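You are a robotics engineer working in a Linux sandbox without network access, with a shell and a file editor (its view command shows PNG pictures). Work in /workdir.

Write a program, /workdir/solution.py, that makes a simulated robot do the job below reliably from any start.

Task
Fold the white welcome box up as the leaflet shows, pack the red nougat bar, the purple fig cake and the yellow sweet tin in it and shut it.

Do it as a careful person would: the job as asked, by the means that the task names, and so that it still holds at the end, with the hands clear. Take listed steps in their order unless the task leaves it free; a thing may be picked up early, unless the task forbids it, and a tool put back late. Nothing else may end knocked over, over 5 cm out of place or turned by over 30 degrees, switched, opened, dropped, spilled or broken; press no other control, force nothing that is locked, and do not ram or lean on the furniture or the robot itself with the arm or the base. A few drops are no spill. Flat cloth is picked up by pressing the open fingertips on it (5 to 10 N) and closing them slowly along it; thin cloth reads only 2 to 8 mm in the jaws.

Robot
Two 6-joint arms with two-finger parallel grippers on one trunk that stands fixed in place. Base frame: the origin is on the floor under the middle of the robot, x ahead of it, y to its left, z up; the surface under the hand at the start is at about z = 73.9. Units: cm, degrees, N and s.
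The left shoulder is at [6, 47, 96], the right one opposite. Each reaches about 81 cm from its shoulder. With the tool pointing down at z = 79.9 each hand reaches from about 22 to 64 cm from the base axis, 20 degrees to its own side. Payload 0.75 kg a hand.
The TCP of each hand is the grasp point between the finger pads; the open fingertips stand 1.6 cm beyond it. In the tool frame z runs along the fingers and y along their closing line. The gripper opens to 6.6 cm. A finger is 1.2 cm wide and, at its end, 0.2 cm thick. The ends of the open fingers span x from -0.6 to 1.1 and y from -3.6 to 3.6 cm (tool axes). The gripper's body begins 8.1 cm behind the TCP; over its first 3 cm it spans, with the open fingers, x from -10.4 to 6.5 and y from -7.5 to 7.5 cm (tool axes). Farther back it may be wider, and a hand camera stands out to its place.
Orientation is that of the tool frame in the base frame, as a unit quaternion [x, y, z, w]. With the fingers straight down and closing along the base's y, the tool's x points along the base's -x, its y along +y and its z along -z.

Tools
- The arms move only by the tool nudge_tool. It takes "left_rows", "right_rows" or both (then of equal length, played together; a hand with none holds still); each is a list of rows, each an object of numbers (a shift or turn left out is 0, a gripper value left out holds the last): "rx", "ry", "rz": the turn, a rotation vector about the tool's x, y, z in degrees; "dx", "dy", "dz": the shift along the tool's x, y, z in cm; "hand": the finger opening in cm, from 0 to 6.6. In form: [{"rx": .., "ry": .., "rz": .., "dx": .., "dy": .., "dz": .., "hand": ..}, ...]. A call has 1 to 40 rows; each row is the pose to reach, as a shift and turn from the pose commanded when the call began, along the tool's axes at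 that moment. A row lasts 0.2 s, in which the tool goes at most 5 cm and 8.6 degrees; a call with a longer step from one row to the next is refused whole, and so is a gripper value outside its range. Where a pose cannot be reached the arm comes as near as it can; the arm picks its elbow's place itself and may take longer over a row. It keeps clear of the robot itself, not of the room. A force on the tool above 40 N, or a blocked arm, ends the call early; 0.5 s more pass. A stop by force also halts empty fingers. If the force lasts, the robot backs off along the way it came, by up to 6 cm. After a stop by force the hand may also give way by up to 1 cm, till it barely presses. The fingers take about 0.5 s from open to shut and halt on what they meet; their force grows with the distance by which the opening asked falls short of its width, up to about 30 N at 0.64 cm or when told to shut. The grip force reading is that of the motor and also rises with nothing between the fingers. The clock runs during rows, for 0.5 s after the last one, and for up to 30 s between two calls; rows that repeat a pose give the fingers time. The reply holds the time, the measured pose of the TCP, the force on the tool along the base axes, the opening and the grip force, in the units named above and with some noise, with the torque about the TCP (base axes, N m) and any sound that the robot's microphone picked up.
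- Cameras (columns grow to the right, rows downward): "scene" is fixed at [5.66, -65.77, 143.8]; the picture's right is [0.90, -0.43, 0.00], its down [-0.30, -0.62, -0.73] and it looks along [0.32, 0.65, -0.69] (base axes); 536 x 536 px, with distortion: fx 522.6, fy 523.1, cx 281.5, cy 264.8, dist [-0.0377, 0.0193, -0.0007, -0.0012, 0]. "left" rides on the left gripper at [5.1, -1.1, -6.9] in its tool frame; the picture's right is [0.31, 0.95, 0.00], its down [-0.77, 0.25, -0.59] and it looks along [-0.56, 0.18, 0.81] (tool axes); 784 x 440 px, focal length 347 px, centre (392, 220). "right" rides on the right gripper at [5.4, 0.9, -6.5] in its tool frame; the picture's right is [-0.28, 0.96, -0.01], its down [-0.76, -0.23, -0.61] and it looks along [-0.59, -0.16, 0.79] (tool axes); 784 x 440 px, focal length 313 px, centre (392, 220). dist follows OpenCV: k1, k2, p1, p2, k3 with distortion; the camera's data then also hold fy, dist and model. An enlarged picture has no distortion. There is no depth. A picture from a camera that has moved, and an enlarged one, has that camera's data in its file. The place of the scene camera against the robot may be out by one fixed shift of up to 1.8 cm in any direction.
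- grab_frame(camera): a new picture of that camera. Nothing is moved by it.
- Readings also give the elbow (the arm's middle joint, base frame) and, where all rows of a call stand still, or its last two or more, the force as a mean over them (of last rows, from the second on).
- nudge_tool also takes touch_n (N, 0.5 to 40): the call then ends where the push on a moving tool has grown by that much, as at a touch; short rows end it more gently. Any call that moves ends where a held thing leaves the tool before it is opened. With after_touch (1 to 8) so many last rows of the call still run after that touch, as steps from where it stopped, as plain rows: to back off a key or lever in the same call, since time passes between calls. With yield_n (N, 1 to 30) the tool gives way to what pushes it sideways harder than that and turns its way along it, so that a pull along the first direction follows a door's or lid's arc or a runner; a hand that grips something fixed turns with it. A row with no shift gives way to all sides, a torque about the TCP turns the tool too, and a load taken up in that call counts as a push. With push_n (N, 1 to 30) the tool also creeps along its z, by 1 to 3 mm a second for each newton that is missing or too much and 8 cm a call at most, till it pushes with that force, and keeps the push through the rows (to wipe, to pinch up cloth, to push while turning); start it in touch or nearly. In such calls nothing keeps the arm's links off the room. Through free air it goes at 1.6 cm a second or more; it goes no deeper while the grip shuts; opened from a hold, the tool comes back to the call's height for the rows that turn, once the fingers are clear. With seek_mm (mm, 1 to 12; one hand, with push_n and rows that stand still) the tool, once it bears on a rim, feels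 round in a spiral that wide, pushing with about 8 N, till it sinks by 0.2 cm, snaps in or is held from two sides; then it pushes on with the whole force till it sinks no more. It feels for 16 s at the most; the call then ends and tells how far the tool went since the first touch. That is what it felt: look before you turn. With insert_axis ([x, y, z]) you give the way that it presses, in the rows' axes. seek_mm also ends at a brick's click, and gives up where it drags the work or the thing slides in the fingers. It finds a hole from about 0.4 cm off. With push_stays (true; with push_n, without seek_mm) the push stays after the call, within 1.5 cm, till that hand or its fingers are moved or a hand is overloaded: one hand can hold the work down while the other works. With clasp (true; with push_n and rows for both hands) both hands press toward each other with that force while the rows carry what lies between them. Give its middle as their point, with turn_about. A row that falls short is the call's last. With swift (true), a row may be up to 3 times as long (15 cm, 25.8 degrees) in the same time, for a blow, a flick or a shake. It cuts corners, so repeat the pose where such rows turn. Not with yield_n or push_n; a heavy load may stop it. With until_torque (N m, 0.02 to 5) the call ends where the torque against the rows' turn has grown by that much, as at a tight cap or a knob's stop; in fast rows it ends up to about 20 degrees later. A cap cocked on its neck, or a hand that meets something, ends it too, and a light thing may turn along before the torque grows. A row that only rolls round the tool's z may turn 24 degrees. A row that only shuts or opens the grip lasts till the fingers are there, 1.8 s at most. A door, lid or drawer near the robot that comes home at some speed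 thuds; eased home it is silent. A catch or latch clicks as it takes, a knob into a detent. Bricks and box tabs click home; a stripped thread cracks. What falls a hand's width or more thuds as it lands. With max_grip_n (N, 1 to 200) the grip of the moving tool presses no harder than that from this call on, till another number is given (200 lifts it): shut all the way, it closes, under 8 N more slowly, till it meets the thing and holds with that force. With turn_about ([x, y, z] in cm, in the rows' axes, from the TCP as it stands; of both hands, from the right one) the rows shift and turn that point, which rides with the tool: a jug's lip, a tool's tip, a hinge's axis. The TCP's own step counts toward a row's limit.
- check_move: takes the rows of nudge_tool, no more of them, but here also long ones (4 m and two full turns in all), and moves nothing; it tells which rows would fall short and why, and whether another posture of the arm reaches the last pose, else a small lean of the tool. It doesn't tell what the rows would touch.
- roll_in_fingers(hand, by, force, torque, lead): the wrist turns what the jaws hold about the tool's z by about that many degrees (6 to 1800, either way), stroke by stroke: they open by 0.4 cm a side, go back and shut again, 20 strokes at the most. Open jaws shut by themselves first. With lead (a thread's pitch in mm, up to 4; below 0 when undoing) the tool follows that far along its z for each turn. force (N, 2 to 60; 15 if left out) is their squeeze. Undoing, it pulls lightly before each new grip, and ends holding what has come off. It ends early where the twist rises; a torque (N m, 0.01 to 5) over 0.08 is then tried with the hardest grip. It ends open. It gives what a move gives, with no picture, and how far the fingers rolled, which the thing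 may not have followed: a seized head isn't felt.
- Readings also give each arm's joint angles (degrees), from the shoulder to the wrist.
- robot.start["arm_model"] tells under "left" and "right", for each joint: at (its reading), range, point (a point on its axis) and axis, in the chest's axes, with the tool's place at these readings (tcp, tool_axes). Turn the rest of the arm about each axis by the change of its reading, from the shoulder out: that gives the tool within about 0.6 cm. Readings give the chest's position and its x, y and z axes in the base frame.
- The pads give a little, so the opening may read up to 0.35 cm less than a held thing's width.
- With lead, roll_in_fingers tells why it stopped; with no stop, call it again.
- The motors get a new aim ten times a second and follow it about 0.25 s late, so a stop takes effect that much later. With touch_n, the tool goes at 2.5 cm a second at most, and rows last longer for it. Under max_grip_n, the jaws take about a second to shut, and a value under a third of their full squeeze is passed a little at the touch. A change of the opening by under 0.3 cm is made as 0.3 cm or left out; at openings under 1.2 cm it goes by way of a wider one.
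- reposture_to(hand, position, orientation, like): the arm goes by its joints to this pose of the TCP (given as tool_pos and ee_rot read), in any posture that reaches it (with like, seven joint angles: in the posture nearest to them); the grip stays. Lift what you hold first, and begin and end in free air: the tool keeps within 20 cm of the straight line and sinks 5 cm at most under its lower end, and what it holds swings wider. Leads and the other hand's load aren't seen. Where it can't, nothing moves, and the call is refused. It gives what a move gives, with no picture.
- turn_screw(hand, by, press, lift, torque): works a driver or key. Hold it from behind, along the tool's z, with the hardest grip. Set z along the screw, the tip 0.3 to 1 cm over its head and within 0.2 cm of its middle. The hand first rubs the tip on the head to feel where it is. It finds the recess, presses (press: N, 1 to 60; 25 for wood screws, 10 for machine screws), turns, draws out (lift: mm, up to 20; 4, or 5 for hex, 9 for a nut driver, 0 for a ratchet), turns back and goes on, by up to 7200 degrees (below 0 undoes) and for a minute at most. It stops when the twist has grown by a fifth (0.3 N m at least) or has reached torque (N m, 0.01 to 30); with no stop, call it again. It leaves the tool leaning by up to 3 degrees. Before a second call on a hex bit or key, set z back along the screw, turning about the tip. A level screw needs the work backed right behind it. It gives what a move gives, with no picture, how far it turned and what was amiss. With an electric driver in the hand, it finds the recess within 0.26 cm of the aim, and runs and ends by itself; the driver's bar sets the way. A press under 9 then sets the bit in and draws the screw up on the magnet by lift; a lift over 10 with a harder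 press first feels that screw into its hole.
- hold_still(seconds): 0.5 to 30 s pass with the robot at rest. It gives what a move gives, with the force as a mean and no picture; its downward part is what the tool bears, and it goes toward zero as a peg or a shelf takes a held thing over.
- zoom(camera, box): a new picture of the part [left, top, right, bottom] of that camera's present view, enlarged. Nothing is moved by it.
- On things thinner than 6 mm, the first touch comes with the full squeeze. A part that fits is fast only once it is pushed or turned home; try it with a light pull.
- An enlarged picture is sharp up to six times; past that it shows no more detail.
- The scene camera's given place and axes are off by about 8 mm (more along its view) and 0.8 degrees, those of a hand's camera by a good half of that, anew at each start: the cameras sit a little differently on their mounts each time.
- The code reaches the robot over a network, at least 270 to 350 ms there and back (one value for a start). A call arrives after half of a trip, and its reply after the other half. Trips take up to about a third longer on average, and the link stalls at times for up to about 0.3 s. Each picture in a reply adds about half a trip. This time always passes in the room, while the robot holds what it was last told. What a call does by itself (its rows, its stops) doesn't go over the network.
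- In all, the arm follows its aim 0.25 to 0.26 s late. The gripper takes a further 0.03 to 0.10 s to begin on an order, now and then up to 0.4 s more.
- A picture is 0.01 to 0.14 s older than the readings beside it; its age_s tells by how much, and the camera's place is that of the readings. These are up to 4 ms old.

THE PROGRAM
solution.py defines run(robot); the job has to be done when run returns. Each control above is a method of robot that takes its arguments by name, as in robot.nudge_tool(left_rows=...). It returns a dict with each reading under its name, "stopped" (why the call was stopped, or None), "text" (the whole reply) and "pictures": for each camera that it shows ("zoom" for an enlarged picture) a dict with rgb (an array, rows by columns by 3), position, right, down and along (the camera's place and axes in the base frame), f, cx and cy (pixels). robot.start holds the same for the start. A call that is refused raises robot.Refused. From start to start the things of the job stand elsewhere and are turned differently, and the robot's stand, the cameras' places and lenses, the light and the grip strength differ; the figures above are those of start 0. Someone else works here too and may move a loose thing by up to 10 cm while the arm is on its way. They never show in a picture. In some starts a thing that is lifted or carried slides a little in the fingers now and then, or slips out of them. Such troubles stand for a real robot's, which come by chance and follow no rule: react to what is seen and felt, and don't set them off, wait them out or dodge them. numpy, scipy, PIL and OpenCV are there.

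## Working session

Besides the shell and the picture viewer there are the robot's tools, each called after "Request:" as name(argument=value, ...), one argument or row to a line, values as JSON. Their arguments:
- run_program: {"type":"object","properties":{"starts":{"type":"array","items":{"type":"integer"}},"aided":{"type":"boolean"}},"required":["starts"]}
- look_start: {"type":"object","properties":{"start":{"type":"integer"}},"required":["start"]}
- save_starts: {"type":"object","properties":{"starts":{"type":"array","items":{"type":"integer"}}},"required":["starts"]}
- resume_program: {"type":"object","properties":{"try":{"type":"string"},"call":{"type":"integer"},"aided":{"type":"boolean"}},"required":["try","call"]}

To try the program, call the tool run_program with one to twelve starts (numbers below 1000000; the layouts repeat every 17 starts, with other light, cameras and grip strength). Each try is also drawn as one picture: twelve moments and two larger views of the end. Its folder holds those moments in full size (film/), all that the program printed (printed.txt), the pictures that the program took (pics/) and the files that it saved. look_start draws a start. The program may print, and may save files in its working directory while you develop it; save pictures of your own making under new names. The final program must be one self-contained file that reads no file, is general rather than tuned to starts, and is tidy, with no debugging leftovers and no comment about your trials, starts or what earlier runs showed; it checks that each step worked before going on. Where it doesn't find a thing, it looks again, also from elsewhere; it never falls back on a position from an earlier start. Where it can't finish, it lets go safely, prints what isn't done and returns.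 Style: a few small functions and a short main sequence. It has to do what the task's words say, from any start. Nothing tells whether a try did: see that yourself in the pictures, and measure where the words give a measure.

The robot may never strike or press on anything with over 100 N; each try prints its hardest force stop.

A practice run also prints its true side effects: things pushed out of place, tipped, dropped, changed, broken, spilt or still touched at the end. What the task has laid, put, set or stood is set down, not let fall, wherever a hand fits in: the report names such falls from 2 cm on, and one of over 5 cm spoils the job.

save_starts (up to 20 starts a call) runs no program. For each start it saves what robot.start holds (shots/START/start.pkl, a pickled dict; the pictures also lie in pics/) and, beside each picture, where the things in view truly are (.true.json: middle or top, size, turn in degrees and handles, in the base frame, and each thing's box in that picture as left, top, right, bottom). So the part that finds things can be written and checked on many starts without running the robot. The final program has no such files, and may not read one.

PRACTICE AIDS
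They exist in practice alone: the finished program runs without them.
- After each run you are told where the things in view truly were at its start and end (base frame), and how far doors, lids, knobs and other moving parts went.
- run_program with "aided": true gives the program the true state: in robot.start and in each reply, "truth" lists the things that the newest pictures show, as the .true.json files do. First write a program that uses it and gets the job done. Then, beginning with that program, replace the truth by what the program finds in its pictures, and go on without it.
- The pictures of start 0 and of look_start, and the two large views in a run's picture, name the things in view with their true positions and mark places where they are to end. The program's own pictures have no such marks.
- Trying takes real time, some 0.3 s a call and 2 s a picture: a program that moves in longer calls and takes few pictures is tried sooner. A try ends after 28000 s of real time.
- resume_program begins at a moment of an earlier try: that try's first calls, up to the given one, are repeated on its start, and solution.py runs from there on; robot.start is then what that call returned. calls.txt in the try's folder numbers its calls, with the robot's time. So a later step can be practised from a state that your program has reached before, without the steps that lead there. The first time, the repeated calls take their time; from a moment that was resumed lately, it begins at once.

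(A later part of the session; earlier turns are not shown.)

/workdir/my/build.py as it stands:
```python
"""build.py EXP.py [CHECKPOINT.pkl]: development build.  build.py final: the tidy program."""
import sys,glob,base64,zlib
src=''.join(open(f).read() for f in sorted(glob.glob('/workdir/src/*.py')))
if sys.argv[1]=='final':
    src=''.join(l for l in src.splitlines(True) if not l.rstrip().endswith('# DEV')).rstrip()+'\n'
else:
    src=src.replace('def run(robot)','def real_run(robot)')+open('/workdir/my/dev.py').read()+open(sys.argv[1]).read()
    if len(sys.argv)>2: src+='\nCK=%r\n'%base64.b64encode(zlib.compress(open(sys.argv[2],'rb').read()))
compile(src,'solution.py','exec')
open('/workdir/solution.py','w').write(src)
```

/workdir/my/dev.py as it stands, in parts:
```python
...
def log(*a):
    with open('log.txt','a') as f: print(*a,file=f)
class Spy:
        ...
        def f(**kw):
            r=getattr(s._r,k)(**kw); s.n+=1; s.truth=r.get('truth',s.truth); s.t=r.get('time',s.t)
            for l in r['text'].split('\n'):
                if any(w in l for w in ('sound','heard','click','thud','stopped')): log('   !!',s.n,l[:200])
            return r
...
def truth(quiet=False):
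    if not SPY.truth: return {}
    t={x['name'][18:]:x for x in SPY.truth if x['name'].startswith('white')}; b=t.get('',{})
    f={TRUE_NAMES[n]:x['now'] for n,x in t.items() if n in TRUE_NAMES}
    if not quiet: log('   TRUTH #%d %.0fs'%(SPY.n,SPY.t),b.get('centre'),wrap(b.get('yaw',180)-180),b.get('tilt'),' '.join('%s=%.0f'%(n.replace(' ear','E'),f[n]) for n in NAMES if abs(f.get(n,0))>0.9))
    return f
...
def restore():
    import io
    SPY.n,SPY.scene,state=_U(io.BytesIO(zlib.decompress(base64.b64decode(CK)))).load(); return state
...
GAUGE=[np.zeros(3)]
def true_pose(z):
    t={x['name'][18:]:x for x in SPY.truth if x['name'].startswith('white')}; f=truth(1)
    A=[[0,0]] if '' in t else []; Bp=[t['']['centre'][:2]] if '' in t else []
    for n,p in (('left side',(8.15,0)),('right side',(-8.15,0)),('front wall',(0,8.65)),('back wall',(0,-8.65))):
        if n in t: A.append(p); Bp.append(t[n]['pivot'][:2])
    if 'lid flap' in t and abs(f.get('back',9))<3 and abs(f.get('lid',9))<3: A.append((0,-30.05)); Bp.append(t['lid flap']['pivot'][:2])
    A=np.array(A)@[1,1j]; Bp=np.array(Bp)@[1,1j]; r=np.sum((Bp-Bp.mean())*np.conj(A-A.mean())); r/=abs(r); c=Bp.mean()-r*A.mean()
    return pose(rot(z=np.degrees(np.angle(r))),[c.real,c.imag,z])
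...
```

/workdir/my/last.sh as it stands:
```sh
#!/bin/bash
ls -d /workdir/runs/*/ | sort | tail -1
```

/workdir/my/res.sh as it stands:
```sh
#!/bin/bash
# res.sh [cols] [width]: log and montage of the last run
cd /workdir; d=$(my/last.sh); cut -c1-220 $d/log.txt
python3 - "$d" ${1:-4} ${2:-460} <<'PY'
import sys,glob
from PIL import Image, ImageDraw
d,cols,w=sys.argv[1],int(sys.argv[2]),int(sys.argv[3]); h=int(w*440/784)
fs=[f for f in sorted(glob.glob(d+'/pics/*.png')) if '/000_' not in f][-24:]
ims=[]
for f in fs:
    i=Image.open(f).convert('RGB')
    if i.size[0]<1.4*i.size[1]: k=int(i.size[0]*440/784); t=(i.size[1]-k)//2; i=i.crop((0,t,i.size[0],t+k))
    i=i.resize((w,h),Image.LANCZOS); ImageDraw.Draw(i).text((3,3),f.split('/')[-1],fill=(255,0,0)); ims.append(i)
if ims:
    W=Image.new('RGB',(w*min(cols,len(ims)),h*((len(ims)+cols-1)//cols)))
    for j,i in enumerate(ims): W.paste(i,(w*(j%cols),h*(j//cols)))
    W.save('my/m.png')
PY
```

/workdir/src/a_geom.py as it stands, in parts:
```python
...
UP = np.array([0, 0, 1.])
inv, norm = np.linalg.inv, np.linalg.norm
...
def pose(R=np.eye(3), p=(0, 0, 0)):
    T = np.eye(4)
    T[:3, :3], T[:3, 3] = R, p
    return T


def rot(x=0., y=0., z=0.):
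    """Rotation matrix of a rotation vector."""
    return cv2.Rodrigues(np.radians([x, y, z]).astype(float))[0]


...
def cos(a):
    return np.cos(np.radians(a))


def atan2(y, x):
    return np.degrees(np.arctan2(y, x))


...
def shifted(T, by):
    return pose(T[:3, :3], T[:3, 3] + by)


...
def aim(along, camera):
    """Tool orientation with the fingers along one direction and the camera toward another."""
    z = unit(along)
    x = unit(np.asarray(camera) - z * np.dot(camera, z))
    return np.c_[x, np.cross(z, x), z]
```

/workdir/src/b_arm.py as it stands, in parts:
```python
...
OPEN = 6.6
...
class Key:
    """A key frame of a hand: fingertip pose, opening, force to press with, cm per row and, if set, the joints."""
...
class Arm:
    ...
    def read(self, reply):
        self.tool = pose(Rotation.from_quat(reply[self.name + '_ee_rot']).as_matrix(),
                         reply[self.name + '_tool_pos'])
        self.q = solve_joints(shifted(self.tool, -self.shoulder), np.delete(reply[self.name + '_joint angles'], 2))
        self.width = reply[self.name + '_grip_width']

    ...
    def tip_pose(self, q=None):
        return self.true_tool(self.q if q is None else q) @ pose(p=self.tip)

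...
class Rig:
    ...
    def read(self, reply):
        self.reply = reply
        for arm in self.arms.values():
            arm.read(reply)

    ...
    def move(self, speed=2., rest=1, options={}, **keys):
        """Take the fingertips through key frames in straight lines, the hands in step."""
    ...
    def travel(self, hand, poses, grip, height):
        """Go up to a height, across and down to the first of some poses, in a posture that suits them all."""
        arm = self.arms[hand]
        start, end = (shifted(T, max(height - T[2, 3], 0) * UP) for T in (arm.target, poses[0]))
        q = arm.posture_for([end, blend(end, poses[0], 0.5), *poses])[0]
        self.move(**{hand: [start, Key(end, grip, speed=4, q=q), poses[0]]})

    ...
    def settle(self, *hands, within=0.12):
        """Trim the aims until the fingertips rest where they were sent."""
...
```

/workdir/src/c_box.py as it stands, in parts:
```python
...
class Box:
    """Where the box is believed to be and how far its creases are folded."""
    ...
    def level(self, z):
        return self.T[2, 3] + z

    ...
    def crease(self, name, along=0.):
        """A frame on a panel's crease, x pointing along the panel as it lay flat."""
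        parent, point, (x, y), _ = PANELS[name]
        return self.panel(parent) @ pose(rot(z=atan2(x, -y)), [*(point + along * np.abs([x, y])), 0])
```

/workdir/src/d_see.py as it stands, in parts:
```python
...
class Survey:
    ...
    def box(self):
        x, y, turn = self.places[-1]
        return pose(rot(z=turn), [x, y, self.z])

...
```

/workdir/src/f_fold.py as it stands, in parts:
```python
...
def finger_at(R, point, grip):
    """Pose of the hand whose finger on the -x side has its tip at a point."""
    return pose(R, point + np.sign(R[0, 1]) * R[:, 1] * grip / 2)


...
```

View /workdir/my/m.png

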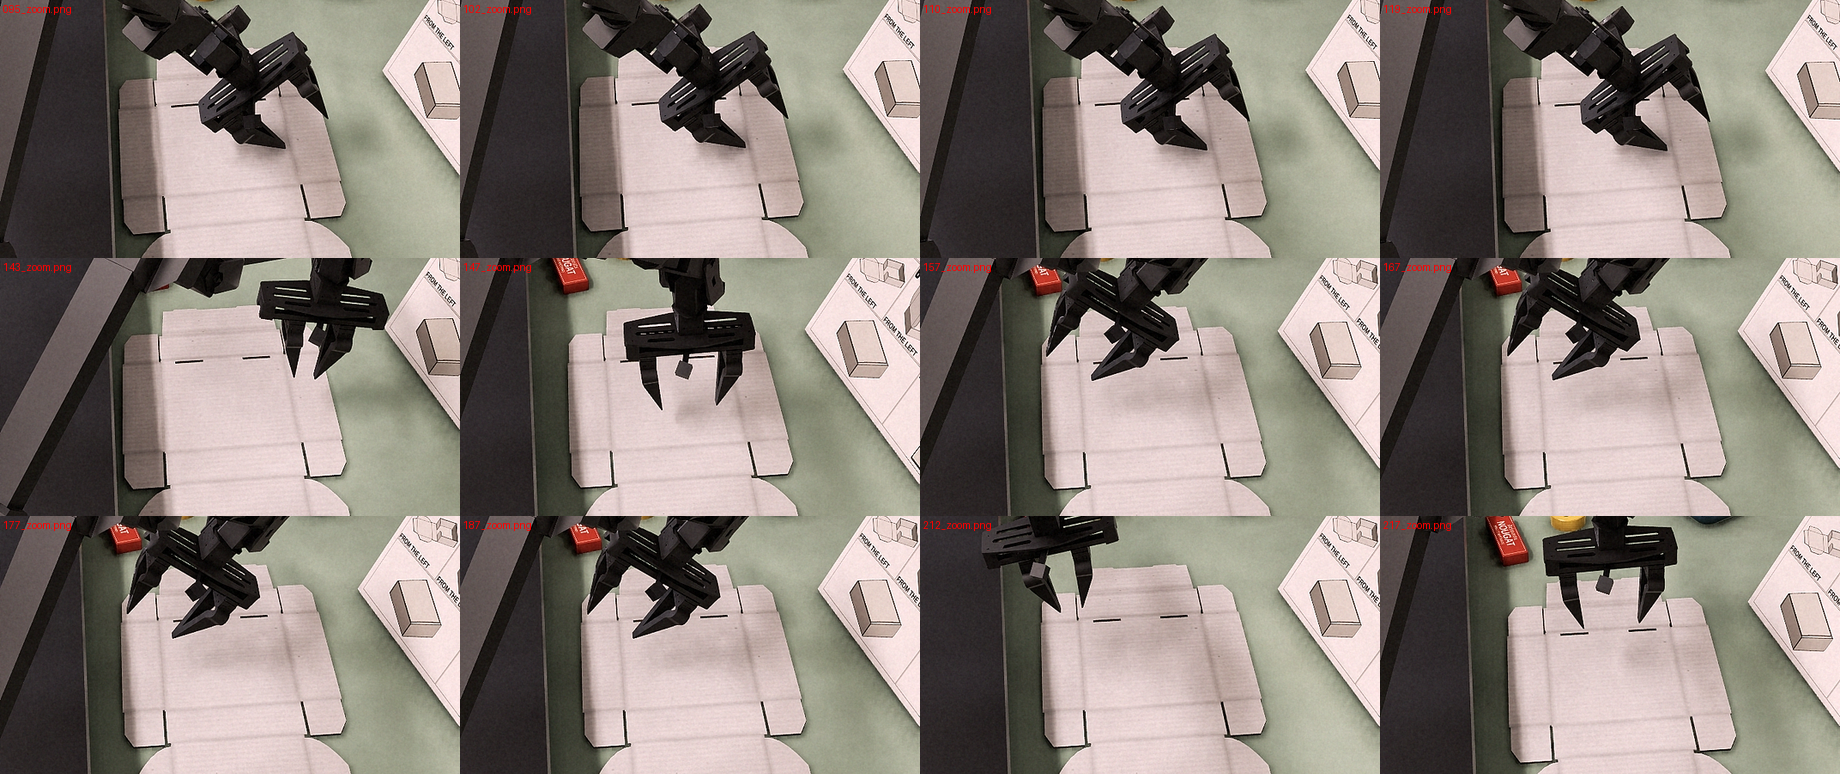

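```bash
cd /workdir && ls runs/020_start11 runs/024*; for d in 015 016 017 018 019 020; do echo == $d; grep -v '^   [lr] tip' runs/${d}_start11/log.txt | cut -c1-130 | head -24; done; cat my/e4.py my/e3.py
```

```text
runs/020_start11:
calls.txt
ck_b.pkl
film
film.png
log.txt
pics
printed.txt
servo.txt
solution.py
== 015
[ 0.17 19.31  0.1   1.  ]
   TRUTH #73 146s [31.9, -5.5, 73.8] 0.0 0 
[ 0.19 19.34  0.21  1.  ]
   TRUTH #74 148s [31.9, -5.5, 73.8] 0.0 0 
[ 0.11 19.35  0.25  1.  ]
   TRUTH #75 150s [31.9, -5.5, 73.8] 0.0 0 
[ 0.1  19.35  0.33  1.  ]
   TRUTH #76 152s [31.9, -5.5, 73.8] 0.0 0 front=1
   TRUTH #78 154s [32.1, -6.0, 73.8] -1.0 0 
CHECKPOINT w call 79 time 154.3
   TRUTH #79 154s [32.1, -6.0, 73.8] -1.0 0 
== 016
0.1
   TRUTH #73 146s [31.6, -5.7, 73.8] 0.0 0 
0.1
   TRUTH #74 148s [31.5, -5.9, 73.8] 1.0 0 
   TRUTH #76 150s [31.2, -5.9, 73.8] 1.0 0 
CHECKPOINT w call 77 time 151.5
   TRUTH #78 154s [31.1, -6.1, 73.8] 2.0 0 
   TRUTH #79 156s [31.1, -6.1, 73.8] 2.0 0 
   TRUTH #80 158s [31.1, -6.1, 73.8] 2.0 0 
   TRUTH #81 160s [31.1, -6.1, 73.8] 2.0 0 
   TRUTH #82 163s [31.1, -6.1, 73.8] 2.0 0 
   TRUTH #83 165s [31.1, -6.1, 73.8] 2.0 0 
   TRUTH #84 168s [31.1, -6.1, 73.8] 2.0 0 
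   TRUTH #85 170s [31.1, -6.1, 73.8] 2.0 0 
   TRUTH #87 192s [31.1, -6.1, 73.8] 2.0 0 
   TRUTH #88 195s [31.1, -6.1, 73.8] 2.0 0 
   TRUTH #89 197s [31.1, -6.1, 73.8] 2.0 0 
   TRUTH #90 200s [31.1, -6.1, 73.8] 2.0 0 
   TRUTH #91 203s [31.1, -6.1, 73.8] 2.0 0 
   TRUTH #92 206s [31.1, -6.1, 73.8] 2.0 0 
   TRUTH #93 209s [31.1, -6.1, 73.8] 2.0 0 
   TRUTH #95 230s [31.1, -6.1, 73.8] 2.0 0 
CHECKPOINT w2 call 96 time 230.1
   TRUTH #96 230s [31.1, -6.1, 73.8] 2.0 0 
== 017
[-0.54  0.02  0.  ]
GRIP 9
   f1 [13.75 -2.91 -0.01] f2 [ 7.2  -2.91  0.53] 6.58 0.0 [-5.8, -6.2, 5.0] -0.0 [31.9 -5.5]
   f1 [13.84 -2.87 -0.04] f2 [ 7.26 -2.91  0.36] 6.59 0.7 [8.9, 9.9, 8.6] -0.0 [31.9 -5.5]
   f1 [13.28 -2.98 -0.02] f2 [ 8.01 -3.03  0.28] 5.28 8.7 [10.7, 9.3, 9.3] -0.0 [32.  -5.5]
   f1 [13.09 -3.15  0.19] f2 [ 7.95 -3.15  0.29] 5.14 8.5 [9.3, 9.7, 8.7] 2.2 [31.8 -5.6]
   f1 [12.98 -3.2   0.45] f2 [ 7.96 -3.17  0.3 ] 5.02 5.5 [10.0, 10.0, 8.7] 4.9 [31.7 -5.6]
   f1 [12.92 -3.22  0.73] f2 [ 7.93 -3.2   0.31] 5.01 9.7 [5.7, 5.0, 8.2] 8.0 [31.7 -5.6]
   f1 [12.87 -3.23  0.99] f2 [ 7.92 -3.2   0.33] 4.99 8.6 [9.0, 8.9, 8.8] 10.9 [31.7 -5.6]
   f1 [12.79 -3.25  1.26] f2 [ 7.89 -3.21  0.32] 4.99 9.1 [8.6, 9.9, 8.6] 14.0 [31.7 -5.6]
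   f1 [12.69 -3.27  1.5 ] f2 [ 7.85 -3.23  0.33] 4.98 8.6 [7.9, 8.5, 9.1] 16.7 [31.7 -5.6]
   f1 [12.62 -3.26  1.81] f2 [ 7.87 -3.23  0.31] 4.98 7.6 [7.2, 8.5, 8.3] 20.6 [31.7 -5.6]
   f1 [12.19 -3.3   2.2 ] f2 [ 7.93 -3.26  0.32] 4.66 0.0 [5.4, 8.0, 8.3] 4.4 [31.7 -5.6]
   f1 [11.84 -3.27  2.78] f2 [ 7.9  -3.27  0.36] 4.62 0.1 [2.6, 6.6, 9.0] 4.4 [31.7 -5.6]
   TRUTH #84 164s [31.5, -5.5, 73.8] -1.0 0 side+=4
   TRUTH #85 166s [31.3, -5.6, 73.9] -1.0 0 side+=4
   TRUTH #85 166s [31.3, -5.6, 73.9] -1.0 0 side+=4
== 018
[-0.54  0.02  0.  ]
TOP 18
   f1 [13.23 -3.06 -0.01] f2 [ 8.1  -3.09  0.29] 5.14 6.0 [6.7, 5.9, 6.8] 0.0 [31.9 -5.5]
   f1 [11.32 -3.27  1.36] f2 [ 8.02 -3.28  0.32] 3.46 0.1 [1.8, 4.6, 9.3] 0.1 [31.7 -5.6]
   TRUTH #74 154s [31.4, -5.5, 73.8] -1.0 0 
TOP 25
   f1 [13.09 -3.08 -0.01] f2 [ 7.96 -3.1   0.29] 5.14 5.4 [6.2, 6.1, 7.1] 0.1 [31.3 -5.4]
   f1 [11.09 -3.24  1.7 ] f2 [ 8.05 -3.25  0.33] 3.34 0.1 [2.1, 6.3, 9.0] 0.0 [31.3 -5.5]
   TRUTH #80 171s [31.0, -5.3, 73.8] -2.0 0 
TOP 35
   f1 [13.11 -2.96  0.01] f2 [ 8.03 -3.    0.31] 5.09 5.8 [10.3, 10.0, 6.7] 0.0 [30.9 -5.3]
   f1 [10.75 -3.15  2.3 ] f2 [ 7.88 -3.18  0.35] 3.47 0.1 [-1.7, -0.7, 12.6] 0.0 [30.7 -5.3]
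   TRUTH #86 188s [30.6, -5.3, 73.9] -2.0 0 
TOP 35
   f1 [12.58 -3.36  0.01] f2 [ 8.37 -3.34  0.3 ] 4.22 8.8 [2.5, 1.2, 10.5] -0.0 [30.1 -5.4]
   f1 [11.22 -3.27  2.34] f2 [ 8.29 -3.3   0.33] 3.55 0.0 [-3.2, -3.9, 22.1] -0.0 [30.1 -5.4]
   TRUTH #92 206s [30.0, -5.3, 73.9] -3.0 0 
   TRUTH #95 229s [30.0, -5.3, 73.9] -3.0 0 
CHECKPOINT a call 95 time 228.9
   TRUTH #95 229s [30.0, -5.3, 73.9] -3.0 0 
== 019
[-0.54  0.02  0.  ]
TOP 25
   f1 [13.56 -3.09 -0.03] f2 [ 7.59 -3.12  0.3 ] 5.98 3.6 [1.4, 0.8, 16.4] 0.0 [32.  -5.6]
   f1 [13.13 -3.18  1.31] f2 [ 7.52 -3.19  0.31] 5.7 12.0 [9.2, 10.4, 14.3] 15.3 [32.  -5.6]
   f1 [11.88 -3.27  2.24] f2 [ 7.7  -3.25  0.33] 4.59 0.1 [0.9, 3.4, 18.3] 0.8 [31.8 -5.6]
   TRUTH #73 148s [31.7, -5.6, 73.9] 0.0 0 
TOP 30
   f1 [13.54 -3.13 -0.03] f2 [ 7.57 -3.13  0.29] 5.98 3.5 [-1.5, -2.4, 15.9] 0.9 [31.8 -5.6]
   f1 [13.02 -3.24  1.56] f2 [ 7.54 -3.19  0.31] 5.62 9.6 [8.1, 9.5, 14.6] 17.9 [31.8 -5.6]
   f1 [11.89 -3.22  2.75] f2 [ 7.63 -3.24  0.33] 4.9 0.0 [0.6, 3.7, 17.8] 3.5 [31.6 -5.6]
   TRUTH #80 162s [31.5, -5.6, 73.9] 0.0 0 side+=4
TOP 35
   f1 [13.45 -2.97 -0.04] f2 [ 7.52 -3.02  0.28] 5.94 2.3 [-2.0, -2.9, 17.5] 3.5 [31.7 -5.7]
   f1 [12.85 -3.1   1.81] f2 [ 7.37 -3.11  0.32] 5.68 11.8 [6.4, 7.9, 15.0] 24.7 [31.6 -5.7]
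   f1 [11.59 -3.19  3.  ] f2 [ 7.75 -3.21  0.34] 4.67 0.1 [-1.0, 1.7, 19.2] 10.8 [31.2 -5.8]
   TRUTH #87 177s [31.2, -5.8, 73.9] -1.0 0 side+=11
   TRUTH #90 200s [31.2, -5.8, 73.9] -1.0 0 side+=11
CHECKPOINT a call 90 time 199.7
   TRUTH #90 200s [31.2, -5.8, 73.9] -1.0 0 side+=11
== 020
TOP 40
   f1 [13.45 -0.02] f2 [7.62 0.29] 5.84 3.0 10.8 [31.4 -5.8]
   f1 [13.24  0.47] f2 [7.59 0.3 ] 5.66 4.1 15.9 [31.4 -5.8]
   f1 [13.12  1.01] f2 [7.54 0.32] 5.62 2.8 22.1 [31.3 -5.8]
   f1 [12.91  1.53] f2 [7.47 0.33] 5.57 8.4 28.5 [31.3 -5.8]
   f1 [12.7   2.01] f2 [7.46 0.34] 5.5 6.5 34.7 [31.3 -5.8]
   f1 [12.42  2.52] f2 [7.49 0.36] 5.38 6.1 41.1 [31.3 -5.8]
   f1 [12.17  2.87] f2 [7.59 0.34] 5.23 5.1 46.3 [31.3 -5.8]
   f1 [11.9   3.16] f2 [7.73 0.32] 5.04 4.1 50.6 [31.2 -5.8]
   f1 [11.63  3.41] f2 [7.9  0.34] 4.83 3.4 53.9 [31.2 -5.9]
   TRUTH #103 221s [31.1, -5.9, 73.8] -1.0 0 side+=25
TOP 35
   f1 [12.97 -0.01] f2 [7.68 0.29] 5.3 0.0 25.3 [31.2 -5.9]
   f1 [12.94  0.41] f2 [7.66 0.31] 5.28 0.2 25.3 [31.2 -5.9]
   f1 [12.9   0.88] f2 [7.63 0.33] 5.3 0.1 28.0 [31.2 -5.9]
   f1 [12.71  1.26] f2 [7.64 0.33] 5.15 5.2 33.0 [31.1 -5.9]
   f1 [12.52  1.7 ] f2 [7.6  0.36] 5.1 3.9 38.8 [31.1 -5.9]
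   f1 [12.3  2.1] f2 [7.67 0.37] 4.94 5.3 44.1 [31.1 -5.9]
   f1 [12.13  2.38] f2 [7.76 0.34] 4.82 5.8 48.5 [31.1 -5.9]
   f1 [11.89  2.73] f2 [7.75 0.35] 4.77 3.5 53.8 [31.1 -5.9]
   f1 [11.66  2.95] f2 [7.89 0.35] 4.58 3.7 57.2 [31.  -5.9]
   TRUTH #116 241s [30.8, -5.9, 73.9] -1.0 0 side+=28
CHECKPOINT b call 119 time 247.5
   f1 [12.23  0.11] f2 [7.66 0.31] 4.58 3.0 32.0 [30.9 -6. ]
def main(robot):
    rig,sv=restore(); B=sv.box; R=rig.arms['right']; L=rig.arms['left']
    RR=aim([0,0.5,-1],[0,-1,0]); P=lambda *p:B@pose(RR,p)
    RL=lambda b:aim([0,-sin(b),-cos(b)],[-1,0,0]); sd=1 if RL(20)[2,1]<0 else -1
    Q=lambda b,*p:B@finger(RL(b),p,sd)
    rig.move(speed=4,joints=True,right=Key(P(0,0,6),0),left=Key(Q(5,0,20,8),OPEN))
    rig.move(right=P(0,0,1),left=Q(5,0,20,1)); rig.settle('left'); zoom(B[:3,3]+[0,15,0],16)
    rig.move(speed=.3,rest=2,right=[P(0,0,.45),Key(P(0,0,.45),push=[0,0,-18])],left=[Q(5,0,19.6,0),Key(Q(5,0,19.6,0),push=[0,0,-5])]); show(rig,B)
    rig.move(speed=.3,left=Key(Q(5,0,19.2,0),push=[0,-12,-5])); show(rig,B,['left']); hzoom(rig,'left',apply(B,[0,19.2,0]))
    for b in (15,30,45,58):
        rig.move(speed=.6,left=Key(Q(b,0,19.2,0.3*sin(b)),push=[0,-9,0])); show(rig,B,['left']); log(inv(B)@L.tip_pose()@[0,sd*3.3,0,1]); f=truth()
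    hzoom(rig,'left',apply(B,[0,19.2,0]))
    rig.move(speed=.4,left=Key(Q(b,0,17.5,0.3))); show(rig,B,['left']); f=truth()
    rig.picture('left')
    checkpoint('w',(rig,sv))
def main(robot):
    rig,sv,D=restore(); R=rig.arms['right']
    zoom(sv.box[:3,3]+[8,0,0],12)
    def st(): log('  ',rig.reply['right_contact_force'],np.round(R.q)); truth()
    B=shifted(truebox(sv),D)
    RR=aim([0,.3,-1],[0,-1,0]); RL=aim([0.3,-.9,-1],[-1,0,0])
    P=lambda *p:B@pose(RR,p); Q=lambda *p:B@pose(RL,p)
    rig.move(right=shifted(R.tip_pose(R.goal),[0,0,7]))
    rig.move(right=Key(P(12,-7,8),0),left=Key(Q(0,7,8),0),joints=True)
    rig.move(speed=1,right=P(12,-7,3),left=[Q(0,7,.5),Key(Q(0,7,.5),push=[0,0,-20])])
    def E(a,r=3.5): return P(8.15+r*cos(a)+.4*sin(a),-7,r*sin(a)-.4*cos(a))
    for a in (150,165,172,180):
        B=shifted(truebox(sv),D)
        rig.move(speed=1,right=[E(x) for x in np.linspace(55,a,8)]); st()
        rig.move(speed=1,right=[E(x) for x in np.linspace(a,50,8)]); truth()
    rig.move(speed=1,right=[E(x) for x in np.linspace(55,a,8)]+[Key(E(a),push=[0,0,-10])]); st(); robot.hold_still(seconds=30); zoom(sv.box[:3,3]+[8,0,0],16)
    rig.move(speed=1,right=[E(x) for x in np.linspace(a,50,8)]); truth()
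    robot.hold_still(seconds=30); truth(); zoom(sv.box[:3,3]+[8,0,0],16)
    checkpoint('d',(rig,sv,D))ls: cannot access 'runs/024*': No such file or directory
```

```bash
cd /workdir && for d in 017 019 020; do echo == $d; sed -n '/^def main/,$p' runs/${d}_start11/solution.py | grep -v '^CK=' | cut -c1-260; done; sed -n 64,74p runs/025_start11/calls.txt | cut -c1-200
```

```text
== 017
def main(robot):
    rig,sv=restore(); B=sv.box; R=rig.arms['right']
    def Rr(a): return rot(y=-a)@aim(-UP,[0,-1,0])
    sd=1 if Rr(0)[0,1]<0 else -1   # finger on the -X side
    Q=lambda a,p,g:B@finger(Rr(a),p,sd,g)
    rig.move(speed=4,joints=True,right=Key(Q(-3,[7.0,-3,6],OPEN),OPEN),left=B@pose(aim([0,-1,-.5],[-1,0,0]),[17,12,5.5]))
    zoom(B[:3,3]+[8,0,0],12); D=B[:3,3]-truebox(sv)[:3,3]; log(D)
    def st(): log('   f1',(inv(B)@R.tip_pose()@[0,-sd*R.width/2,0,1])[:3],'f2',(inv(B)@R.tip_pose()@[0,sd*R.width/2,0,1])[:3],R.width,rig.reply['right_grip_force'],rig.reply['right_contact_force'],truth(1).get('side+'),truebox(sv)[:2,3])
    for g,N in ((9,16),(15,22)):
        B=shifted(truebox(sv),D); log('GRIP',g)
        rig.move(right=Key(Q(-5,[7.0,-3,1],OPEN),OPEN)); rig.settle('right')
        rig.move(speed=.3,rest=2,right=[Q(-5,[7.0,-3,.4],OPEN)]); st()
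        rig.move(speed=.3,rest=2,right=[Key(Q(-4,[7.0,-3,.2],OPEN),push=[0,0,-N*k]) for k in (.2,.5,1)]); st()
        rig.move(rest=3,options=dict(max_grip_n=g),right=Key(R.tip_pose(R.goal),4.5,[0,0,-N])); st()
        w=R.width; x0=7+(OPEN-w)/2
        for a in (-1,2,5,8,11,14,18,24,32):
            rig.move(speed=.6,right=Key(Q(a,[x0,-3,.2],w),4.5,[0,0,-N])); st()
            if a in (2,8): hzoom(rig,'left',apply(B,[13.3,-3,.5]),36)
            if a>5 and truth(1).get('side+',9)<2: break
        rig.move(rest=3,right=Key(R.tip_pose(R.goal),OPEN,[0,0,-3])); truth()
        rig.move(right=Key(R.tip_pose(R.goal)@pose(p=[0,0,-4]),OPEN)); truth()
        if truth(1).get('side+',9)>3: break

== 019
def main(robot):
    rig,sv=restore(); B=sv.box; R=rig.arms['right']
    def Rr(a): return rot(y=-a)@aim(-UP,[0,-1,0])
    sd=1 if Rr(0)[0,1]<0 else -1   # finger on the -X side
    Q=lambda a,p,g:B@finger(Rr(a),p,sd,g)
    rig.move(speed=4,joints=True,right=Key(Q(-3,[7.0,-3,6],OPEN),OPEN),left=B@pose(aim([0,-1,-1],[0,0,1]),[10,12,10]))
    zoom(B[:3,3]+[8,0,0],12); D=B[:3,3]-truebox(sv)[:3,3]; log(D)
    def st(): log('   f1',(inv(B)@R.tip_pose()@[0,-sd*R.width/2,0,1])[:3],'f2',(inv(B)@R.tip_pose()@[0,sd*R.width/2,0,1])[:3],R.width,rig.reply['right_grip_force'],rig.reply['right_contact_force'],truth(1).get('side+'),truebox(sv)[:2,3])
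    N=20
    for top in (25,30,35):
        B=shifted(truebox(sv),D); log('TOP',top); a0=truth(1).get('side+',0)
        rig.move(right=Key(Q(-4,[7.0,-3,1],OPEN),OPEN)); rig.settle('right')
        rig.move(speed=.3,rest=1,right=[Q(-3.5,[7.0,-3,.3],OPEN)]+[Key(Q(-3.5,[7.0,-3,.3],OPEN),push=[0,0,-N*k]) for k in (.2,.5,1)])
        w0=5.15*cos(a0)+.7
        rig.move(rest=2,right=Key(Q(-3.5,[7.3,-3,.3],w0+.15),w0,[0,0,-N])); st()
        for ts in ((.1,.2,.3,.4,.5),(.6,.7,.8,.9,1)):
            rig.move(speed=.6,right=[Key(Q(-3.5+t*(top+3.5),[7.3+.5*t,-3,.3],w0+.2-t),w0-1.1*t,[0,0,-N]) for t in ts]); st()
        rig.move(rest=3,speed=.6,right=Key(Q(top,[7.7,-3,.3],OPEN),OPEN,[0,0,-5])); truth()
        rig.move(speed=1,right=Key(Q(top,[7.5,-3,1],OPEN),OPEN))
    rig.picture('left'); robot.hold_still(seconds=20); truth()
    checkpoint('a',(rig,sv,D))

== 020
def main(robot):
    rig,sv,D=restore(); R=rig.arms['right']
    def Rr(a): return rot(y=-a)@aim(-UP,[0,-1,0])
    sd=1 if Rr(0)[0,1]<0 else -1   # finger on the -X side
    Q=lambda a,p,g:B@finger(Rr(a),p,sd,g)
    zoom(sv.box[:3,3]+[8,0,0],12)
    def st(): log('   f1',(inv(B)@R.tip_pose()@[0,-sd*R.width/2,0,1])[[0,2]],'f2',(inv(B)@R.tip_pose()@[0,sd*R.width/2,0,1])[[0,2]],R.width,rig.reply['right_grip_force'],truth(1).get('side+'),truebox(sv)[:2,3])
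    N=20
    for top in (40,35):
        B=shifted(truebox(sv),D); log('TOP',top); a0=truth(1).get('side+',0)
        rig.move(right=Key(Q(-4,[7.0,-3,1],OPEN),OPEN)); rig.settle('right')
        rig.move(speed=.3,rest=1,right=[Q(-3.5,[7.0,-3,.3],OPEN)]+[Key(Q(-3.5,[7.0,-3,.3],OPEN),push=[0,0,-N*k]) for k in (.2,.5,1)])
        w0=5.15*cos(a0)+.7
        rig.move(rest=2,right=Key(Q(-3.5,[7.3,-3,.3],w0+.15),w0,[0,0,-N])); st()
        for t in np.linspace(.125,1,8):
            rig.move(speed=.6,right=[Key(Q(-3.5+t*(top+3.5),[7.3+.2*t,-3,.3],w0+.2-.7*t),w0-.9*t,[0,0,-N])]); st()
        rig.move(rest=3,speed=.6,right=Key(Q(top,[7.5,-3,.3],OPEN),OPEN,[0,0,-5])); truth()
        rig.move(speed=1,right=Key(Q(top,[7.5,-3,1],OPEN),OPEN))
    B=shifted(truebox(sv),D)
    rig.move(right=Key(Q(-4,[7.3,-3,1],OPEN),OPEN)); rig.settle('right')
    rig.move(speed=.3,rest=1,right=[Key(Q(-3,[7.3,-3,.3],OPEN),push=[0,0,-N*k]) for k in (0,.2,.5,1)])
    checkpoint('b',(rig,sv,D))
    for w in (4.5,3.5,2.5,1.5,.8):
        rig.move(speed=.3,right=Key(Q(-3,[7.3,-3,.3],w),w,[0,0,-N])); st()
    rig.move(speed=.5,right=Key(Q(-3,[7.3,-3,.3],OPEN),OPEN,[0,0,-N])); st()
    rig.picture('left'); robot.hold_still(seconds=20); truth()
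    checkpoint('c',(rig,sv,D))

64 133.1 s nudge_tool
65 135.6 s nudge_tool
66 136.9 s nudge_tool
67 138.1 s nudge_tool
68 140.4 s nudge_tool
69 142.0 s nudge_tool
70 146.3 s nudge_tool
71 147.9 s nudge_tool
72 148.2 s zoom
73 152.5 s nudge_tool
74 154.7 s nudge_tool
```

```bash
cd /workdir && cat > my/e2.py <<'E'
def main(robot):
    rig,sv=restore(); box=Box(sv.box); GAUGE[0]=np.array([-.54,0,0]); R=rig.arms['right']; name='side+'; facing=-1
    sense(rig,box)
    def key(tilt, back, width, grip, force, z=0.3):
        Rm = rot(y=-tilt) @ aim(-UP, [0, facing, 0])
        return Key(C @ finger_at(Rm, [-back, 0, z], width), grip, -force * UP)
    def st(tag=''):
        b=Box(shifted(true_pose(box.T[2,3]),GAUGE[0])); M=inv(b.crease(name,-3))@R.tip_pose(); f=sorted([tuple(np.round((M@[0,s*R.width/2,0,1])[[0,2]],2).tolist()) for s in (1,-1)])
        log('  ',tag,f,'tilt %.1f'%atan2(f[1][1]-f[0][1],f[1][0]-f[0][0]),R.width,rig.reply['right_grip_force'],'phi',truth(1).get(name),b.T[:2,3])
    log(box.T[2,3])
    C=box.crease(name,-5)
    rig.travel('right',[key(a,.95,OPEN,OPEN,0,1.6).T for a in (-6,20,45)],OPEN,box.level(7)); rig.settle('right'); st()
    rig.move(speed=.3,right=[key(-6,.95,OPEN,OPEN,f,.65) for f in (0,5)]); st('land')
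    rig.move(speed=.3,right=key(-6,2.4,OPEN,OPEN,4,.65)); st('slid')
    C=C@pose(p=[(inv(C)@R.tip_pose())[0,3]-(5.15-3.3),0,0])
    rig.move(speed=.3,right=[key(-2.5,1.6,OPEN,OPEN,f) for f in (6,12,22)]); st('press')
    rig.move(rest=2,right=key(-2.5,1.5,6.4,6.1,22)); st('close')
    for a in (5,15,25,33,41,48):
        rig.move(speed=.6,right=key(a,1.5-a/100,6.4-a/50,6.1-a/50,22)); st('roll')
    rig.move(speed=.6,right=[key(48,1,6.4,6.4,22),key(0,1,6.4,6.4,22)]); st('back')
    w=1+5.15*cos(truth(1)[name])
    for a in (0,10,20,30,40):
        rig.move(speed=.6,right=key(a,1-a/100,w-a/50,w-.3-a/50,22)); st('roll')
    rig.move(speed=.6,right=[key(40,.6,w,w,22),key(0,.6,w,w,22)]); st('back')
    for w in (4,3,2,1.2):
        rig.move(speed=.6,right=key(0,.6,w,w,15)); st('shut')
E
python3 my/build.py my/e2.py runs/008_start11/ck_cal.pkl
```

```text
(no output)
```

Request:
resume_program(
  try="008_start11",
  call=63,
  aided=true,
)

```text
start 11: the program ran to its end; ended at 177 s after 27 calls; force stops 0; side effects: gift left side is still touched; picture: runs/026_start11/film.png
truly, at the start (base frame, cm): white welcome box middle [31.9, -5.5, 73.8], turned -180.0 degrees; red nougat bar middle [23.4, 24.8, 74.6], turned -79.0 degrees; white welcome box inside top [31.9, -5.7, 74.0], turned -180.0 degrees; purple fig cake middle [32.1, 43.4, 74.7], turned -91.0 degrees; yellow sweet tin middle [33.0, 29.5, 74.7], turned 93.0 degrees; white welcome box left side middle [42.6, -5.5, 73.8], turned to -0.0 degrees (shut 90.0, open 0.0); white welcome box front wall middle [31.9, 5.7, 73.8], turned to -0.0 degrees (shut 90.0, open 0.0); white welcome box left front ear middle [42.6, 5.7, 73.8], turned to -0.0 degrees (shut 90.0, open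 0.0); white welcome box wall top middle [31.9, 8.6, 73.8], turned to -0.0 degrees (shut 90.0, open 0.0); white welcome box back wall middle [31.9, -16.8, 73.8], turned to -0.0 degrees (shut 90.0, open 0.0); white welcome box right side middle [21.2, -5.5, 73.8], turned to -0.0 degrees (shut 90.0, open 0.0); white welcome box left back ear middle [42.6, -16.7, 73.8], turned to 0.0 degrees (shut 90.0, open 0.0); white welcome box inner wall middle [31.9, 11.4, 73.8], turned to -0.0 degrees (shut 90.0, open 0.0); white welcome box right front ear middle [21.2, 5.7, 73.8], turned to -0.0 degrees (shut 90.0, open 0.0); tennis ball middle [55.2, 31.5, 77.4], turned 118.0 degrees; white welcome box right back ear middle [21.2, -16.7, 73.8], turned to 0.0 degrees (shut 90.0, open 0.0)
truly, at the end (base frame, cm): white welcome box middle [31.4, -5.4, 73.8], turned 179.0 degrees; red nougat bar middle [23.4, 24.8, 74.6], turned -79.0 degrees; white welcome box inside top [31.4, -5.6, 74.0], turned 179.0 degrees; purple fig cake middle [32.1, 43.4, 74.7], turned -91.0 degrees; yellow sweet tin middle [33.0, 29.5, 74.7], turned 93.0 degrees; white welcome box left side middle [42.2, -5.6, 73.9], turned to 0.0 degrees (shut 90.0, open 0.0); white welcome box left back ear middle [42.0, -16.8, 73.9], turned to 0.6 degrees (shut 90.0, open 0.0); white welcome box back wall middle [31.3, -16.7, 73.9], turned to 0.0 degrees (shut 90.0, open 0.0); white welcome box left front ear middle [42.3, 5.7, 73.9], turned to 0.0 degrees (shut 90.0, open 0.0); white welcome box left lid wing middle [40.8, -27.8, 73.9], turned to 0.0 degrees (shut 90.0, open 0.0); white welcome box front wall middle [31.6, 5.8, 73.9], turned to 0.1 degrees (shut 90.0, open 0.0); white welcome box lid middle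 [31.1, -27.4, 73.9], turned to -0.0 degrees (shut 90.0, open 0.0); white welcome box right side middle [20.7, -5.3, 73.9], turned to 0.1 degrees (shut 90.0, open 0.0); white welcome box right back ear middle [20.6, -16.5, 73.9], turned to 0.1 degrees (shut 90.0, open 0.0); white welcome box wall top middle [31.6, 8.7, 73.9], turned to 0.0 degrees (shut 90.0, open 0.0); white welcome box inner wall middle [31.7, 11.5, 73.9], turned to -0.0 degrees (shut 90.0, open 0.0)
truly, parts that move: white welcome box left side turns from 90 (shut) to 0 (open) degrees: -0 at the start, -0 to 12.6 on the way, 0 at the end; white welcome box front wall turns from 90 (shut) to 0 (open) degrees: -0 at the start, -0 to 0.1 on the way, 0.1 at the end; white welcome box left front ear turns from 90 (shut) to 0 (open) degrees: -0 at the start, -0 to -0 on the way, 0 at the end; white welcome box wall top turns from 90 (shut) to 0 (open) degrees: -0 at the start, -0 to -0 on the way, 0 at the end; white welcome box back wall turns from 90 (shut) to 0 (open) degrees: -0 at the start, -0 to 0.1 on the way, 0 at the end; white welcome box right side turns from 90 (shut) to 0 (open) degrees: -0 at the start, -0 to 0.1 on the way, 0.1 at the end; white welcome box left back ear turns from 90 (shut) to 0 (open) degrees: 0 at the start, 0 to 0.6 on the way, 0.6 at the end; white welcome box inner wall turns from 90 (shut) to 0 (open) degrees: -0 at the start, -0 to -0 on the way, -0 at the end
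```

```bash
cd /workdir && my/res.sh
```

```text
   TRUTH #64 0s [31.9, -5.5, 73.8] 0.0 0 
73.68499849303753
    [(-0.97, 1.53), (5.59, 0.83)] tilt -6.1 6.59 0.0 phi -0.0 [31.34 -5.52]
   land [(-0.85, 0.67), (5.7, 0.02)] tilt -5.7 6.59 0.2 phi -0.0 [31.34 -5.52]
   slid [(-1.47, 0.67), (5.09, 0.03)] tilt -5.6 6.59 0.3 phi -0.0 [31.08 -5.58]
   press [(-1.48, 0.29), (5.07, 0.01)] tilt -2.4 6.56 0.1 phi 0.0 [31.08 -5.58]
   close [(-1.46, 0.29), (5.03, 0.01)] tilt -2.5 6.5 13.1 phi 0.0 [31.08 -5.58]
   roll [(-1.49, 0.35), (4.95, 0.85)] tilt 4.4 6.46 12.3 phi 9.1 [31.08 -5.58]
   roll [(-1.16, 0.34), (4.4, 1.76)] tilt 14.3 5.74 0.1 phi 0.0 [30.88 -5.58]
   roll [(-1.19, 0.37), (4.02, 2.76)] tilt 24.6 5.73 0.0 phi 0.0 [30.88 -5.58]
   roll [(-1.18, 0.33), (3.29, 3.18)] tilt 32.5 5.3 0.0 phi 0.0 [30.92 -5.58]
   roll [(-1.26, 0.33), (2.77, 3.7)] tilt 39.9 5.25 0.0 phi 0.0 [30.98 -5.52]
   roll [(-1.23, 0.29), (2.34, 4.04)] tilt 46.4 5.18 0.1 phi 0.1 [31.04 -5.42]
   back [(-1.07, 0.31), (5.3, 0.27)] tilt -0.4 6.37 0.0 phi 0.1 [31.04 -5.42]
   roll [(-1.1, 0.31), (4.98, 0.28)] tilt -0.3 6.08 6.9 phi 0.1 [31.1  -5.42]
   roll [(-1.09, 0.33), (4.84, 1.35)] tilt 9.8 6.02 12.2 phi 12.6 [31.08 -5.42]
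   roll [(-0.79, 0.32), (4.21, 2.09)] tilt 19.5 5.31 0.0 phi 0.6 [30.94 -5.42]
   roll [(-0.83, 0.37), (3.77, 2.99)] tilt 29.7 5.3 0.0 phi 0.6 [30.94 -5.42]
   roll [(-0.89, 0.32), (2.86, 3.34)] tilt 38.8 4.82 0.1 phi 0.6 [31.02 -5.4 ]
   back [(-0.7, 0.31), (5.4, 0.3)] tilt -0.1 6.1 0.2 phi 0.6 [31.04 -5.4 ]
   shut [(0.24, 0.33), (4.18, 0.34)] tilt 0.1 3.94 0.0 phi 0.0 [30.88 -5.32]
   shut [(0.28, 0.29), (3.26, 0.29)] tilt 0.0 2.98 0.0 phi 0.0 [30.9  -5.34]
   shut [(0.29, 0.3), (2.19, 0.31)] tilt 0.3 1.9 0.1 phi 0.0 [30.94 -5.38]
   shut [(0.3, 0.32), (1.45, 0.33)] tilt 0.5 1.15 0.0 phi 0.0 [30.9  -5.42]
   TRUTH #90 177s [31.4, -5.4, 73.8] -1.0 0 
```

```bash
cd /workdir && cat > my/e2.py <<'E'
def main(robot):
    rig,sv=restore(); box=Box(sv.box); GAUGE[0]=np.array([-.54,0,0]); R=rig.arms['right']; name='side+'; facing=-1
    sense(rig,box)
    def key(tilt, back, width, grip, force, z=0.3):
        Rm = rot(y=-tilt) @ aim(-UP, [0, facing, 0])
        return Key(C @ finger_at(Rm, [-back, 0, z], width), grip, -force * UP)
    def st(tag=''):
        b=Box(shifted(true_pose(box.T[2,3]),GAUGE[0])); M=inv(b.crease(name,-3))@R.tip_pose(); f=sorted([tuple(np.round((M@[0,s*R.width/2,0,1])[[0,2]],2).tolist()) for s in (1,-1)])
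        log('  ',tag,f,'tilt %.1f'%atan2(f[1][1]-f[0][1],f[1][0]-f[0][0]),R.width,rig.reply['right_grip_force'],'phi',truth(1).get(name),b.T[:2,3])
    C=box.crease(name,-5)
    rig.travel('right',[key(a,.95,OPEN,OPEN,0,1.6).T for a in (-6,20,45)],OPEN,box.level(7))
    rig.move(speed=.3,right=[key(-6,.95,OPEN,OPEN,f,.65) for f in (0,5)]+[key(-6,2.4,OPEN,OPEN,4,.65)]); st('slid')
    C=C@pose(p=[(inv(C)@R.tip_pose())[0,3]-(5.15-3.3),0,0])
    rig.move(speed=.3,right=[key(-2.7,1.6,OPEN,OPEN,f) for f in (6,12,24)]); st('press')
    w=6.5
    for cyc in range(2):
        rig.move(rest=6,options=dict(max_grip_n=9),right=key(-2.7,1.45,w,0,24)); st('close'); w=R.width
        for a in (5,15,25,33,41,48):
            rig.move(speed=.6,right=key(a,1.45,w-(a/65)**2,0,24)); st('roll')
            if R.width<3: return
        rig.move(speed=.6,right=[key(48,1.4,w,w+.1,24),key(48,1.4,w,w+.1,24),key(-2,1.4,w,w+.1,24)]); st('back')
        w=1.4+5.15*cos(truth(1)[name])
    rig.move(rest=6,right=[key(-2,1.4,k,0,24) for k in (4,3,2,1.5)]); st('shut')
E
python3 my/build.py my/e2.py runs/008_start11/ck_cal.pkl
```

```text
(no output)
```

Request:
resume_program(
  try="008_start11",
  call=63,
  aided=true,
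)

```text
start 11: the program ran to its end; ended at 149 s after 9 calls; force stops 0; side effects: gift is still touched; picture: runs/027_start11/film.png
truly, at the start (base frame, cm): white welcome box middle [31.9, -5.5, 73.8], turned -180.0 degrees; red nougat bar middle [23.4, 24.8, 74.6], turned -79.0 degrees; white welcome box inside top [31.9, -5.7, 74.0], turned -180.0 degrees; purple fig cake middle [32.1, 43.4, 74.7], turned -91.0 degrees; yellow sweet tin middle [33.0, 29.5, 74.7], turned 93.0 degrees; white welcome box left side middle [42.6, -5.5, 73.8], turned to -0.0 degrees (shut 90.0, open 0.0); white welcome box front wall middle [31.9, 5.7, 73.8], turned to -0.0 degrees (shut 90.0, open 0.0); white welcome box left front ear middle [42.6, 5.7, 73.8], turned to -0.0 degrees (shut 90.0, open 0.0); white welcome box wall top middle [31.9, 8.6, 73.8], turned to -0.0 degrees (shut 90.0, open 0.0); white welcome box back wall middle [31.9, -16.8, 73.8], turned to -0.0 degrees (shut 90.0, open 0.0); white welcome box right side middle [21.2, -5.5, 73.8], turned to -0.0 degrees (shut 90.0, open 0.0); white welcome box left back ear middle [42.6, -16.7, 73.8], turned to 0.0 degrees (shut 90.0, open 0.0); white welcome box inner wall middle [31.9, 11.4, 73.8], turned to -0.0 degrees (shut 90.0, open 0.0); white welcome box right front ear middle [21.2, 5.7, 73.8], turned to -0.0 degrees (shut 90.0, open 0.0); tennis ball middle [55.2, 31.5, 77.4], turned 118.0 degrees; white welcome box right back ear middle [21.2, -16.7, 73.8], turned to 0.0 degrees (shut 90.0, open 0.0)
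truly, at the end (base frame, cm): white welcome box middle [32.3, -5.6, 73.8], turned 180.0 degrees; red nougat bar middle [23.4, 24.8, 74.6], turned -79.0 degrees; white welcome box inside top [32.3, -5.8, 74.0], turned 180.0 degrees; purple fig cake middle [32.1, 43.4, 74.7], turned -91.0 degrees; yellow sweet tin middle [33.0, 29.5, 74.7], turned 93.0 degrees; white welcome box left side middle [43.1, -5.6, 73.9], turned to 0.6 degrees (shut 90.0, open 0.0); white welcome box left back ear middle [43.0, -16.8, 73.9], turned to 0.0 degrees (shut 90.0, open 0.0); white welcome box back wall middle [32.3, -16.8, 73.9], turned to 0.0 degrees (shut 90.0, open 0.0); white welcome box left front ear middle [43.1, 5.6, 73.9], turned to 0.0 degrees (shut 90.0, open 0.0); white welcome box front wall middle [32.4, 5.6, 73.9], turned to 0.0 degrees (shut 90.0, open 0.0); white welcome box left lid wing middle [41.9, -27.9, 73.9], turned to 0.0 degrees (shut 90.0, open 0.0); white welcome box right side middle [21.6, -5.5, 73.9], turned to 0.0 degrees (shut 90.0, open 0.0); white welcome box lid middle [32.2, -27.5, 73.9], turned to -0.0 degrees (shut 90.0, open 0.0); white welcome box right back ear middle [21.6, -16.7, 73.9], turned to 0.0 degrees (shut 90.0, open 0.0); white welcome box wall top middle [32.4, 8.5, 73.9], turned to -0.0 degrees (shut 90.0, open 0.0); white welcome box inner wall middle [32.4, 11.4, 73.9], turned to -0.0 degrees (shut 90.0, open 0.0)
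truly, parts that move: white welcome box left side turns from 90 (shut) to 0 (open) degrees: -0 at the start, -0 to 9.2 on the way, 0.6 at the end; white welcome box front wall turns from 90 (shut) to 0 (open) degrees: -0 at the start, -0 to -0 on the way, 0 at the end; white welcome box left front ear turns from 90 (shut) to 0 (open) degrees: -0 at the start, -0 to -0 on the way, 0 at the end; white welcome box wall top turns from 90 (shut) to 0 (open) degrees: -0 at the start, -0 to -0 on the way, -0 at the end; white welcome box back wall turns from 90 (shut) to 0 (open) degrees: -0 at the start, -0 to -0 on the way, 0 at the end; white welcome box right side turns from 90 (shut) to 0 (open) degrees: -0 at the start, -0 to -0 on the way, 0 at the end; white welcome box left back ear turns from 90 (shut) to 0 (open) degrees: 0 at the start, 0 to 0 on the way, 0 at the end; white welcome box inner wall turns from 90 (shut) to 0 (open) degrees: -0 at the start, -0 to -0 on the way, -0 at the end
```

```bash
cd /workdir && my/res.sh
```

```text
   TRUTH #64 0s [31.9, -5.5, 73.8] 0.0 0 
   slid [(-1.48, 0.71), (5.08, 0.04)] tilt -5.8 6.59 0.4 phi -0.0 [30.98 -5.58]
   press [(-1.48, 0.31), (5.09, -0.01)] tilt -2.8 6.58 0.1 phi 0.0 [30.98 -5.58]
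   close [(-1.44, 0.3), (5.06, -0.02)] tilt -2.8 6.51 8.1 phi -0.0 [30.98 -5.58]
   roll [(-1.45, 0.31), (4.99, 0.8)] tilt 4.4 6.46 6.2 phi 9.2 [30.98 -5.58]
   roll [(-1.51, 0.36), (2.98, 1.47)] tilt 13.9 4.62 0.0 phi 0.6 [31.08 -5.6 ]
   roll [(-1.46, 0.38), (-0.14, 0.96)] tilt 23.7 1.44 0.1 phi 0.6 [31.8  -5.56]
   TRUTH #72 149s [32.3, -5.6, 73.8] 0.0 0 
```

```bash
cd /workdir && python3 - <<'E'
s=open('my/e2.py').read()
s=s.replace("force, z=0.3):","force, z=0.3, side=0):").replace("grip, -force * UP)","grip, -force * UP-side*C[:3,0])")
s=s.replace("'phi',","rig.reply['right_contact_force'],'phi',")
s=s[:s.index("    w=6.5")]+'''    rig.move(rest=2,right=[key(-2.7,1.5,6.5,6.6,24,side=5),key(-2.7,1.45,6.5,6.1,24,side=10)]); st('close')
    for i,a in enumerate((5,12,19,26,33,40,47)):
        g=6.1-.31*min(i+1,4)
        rig.move(speed=.6,right=[key(a-4,1.4-.2*min(i+1,4),g+.3,g,24,side=10),key(a,1.4-.2*min(i+1,4),g+.3,g,24,side=10)]); st('roll')
    rig.move(speed=.6,right=[key(47,.6,5.3,5.3,24),key(20,.6,5.8,5.8,24),key(-2,.6,5.8,5.8,24)]); st('back')
'''
open('my/e2.py','w').write(s)
E
python3 my/build.py my/e2.py runs/008_start11/ck_cal.pkl
```

```text
(no output)
```

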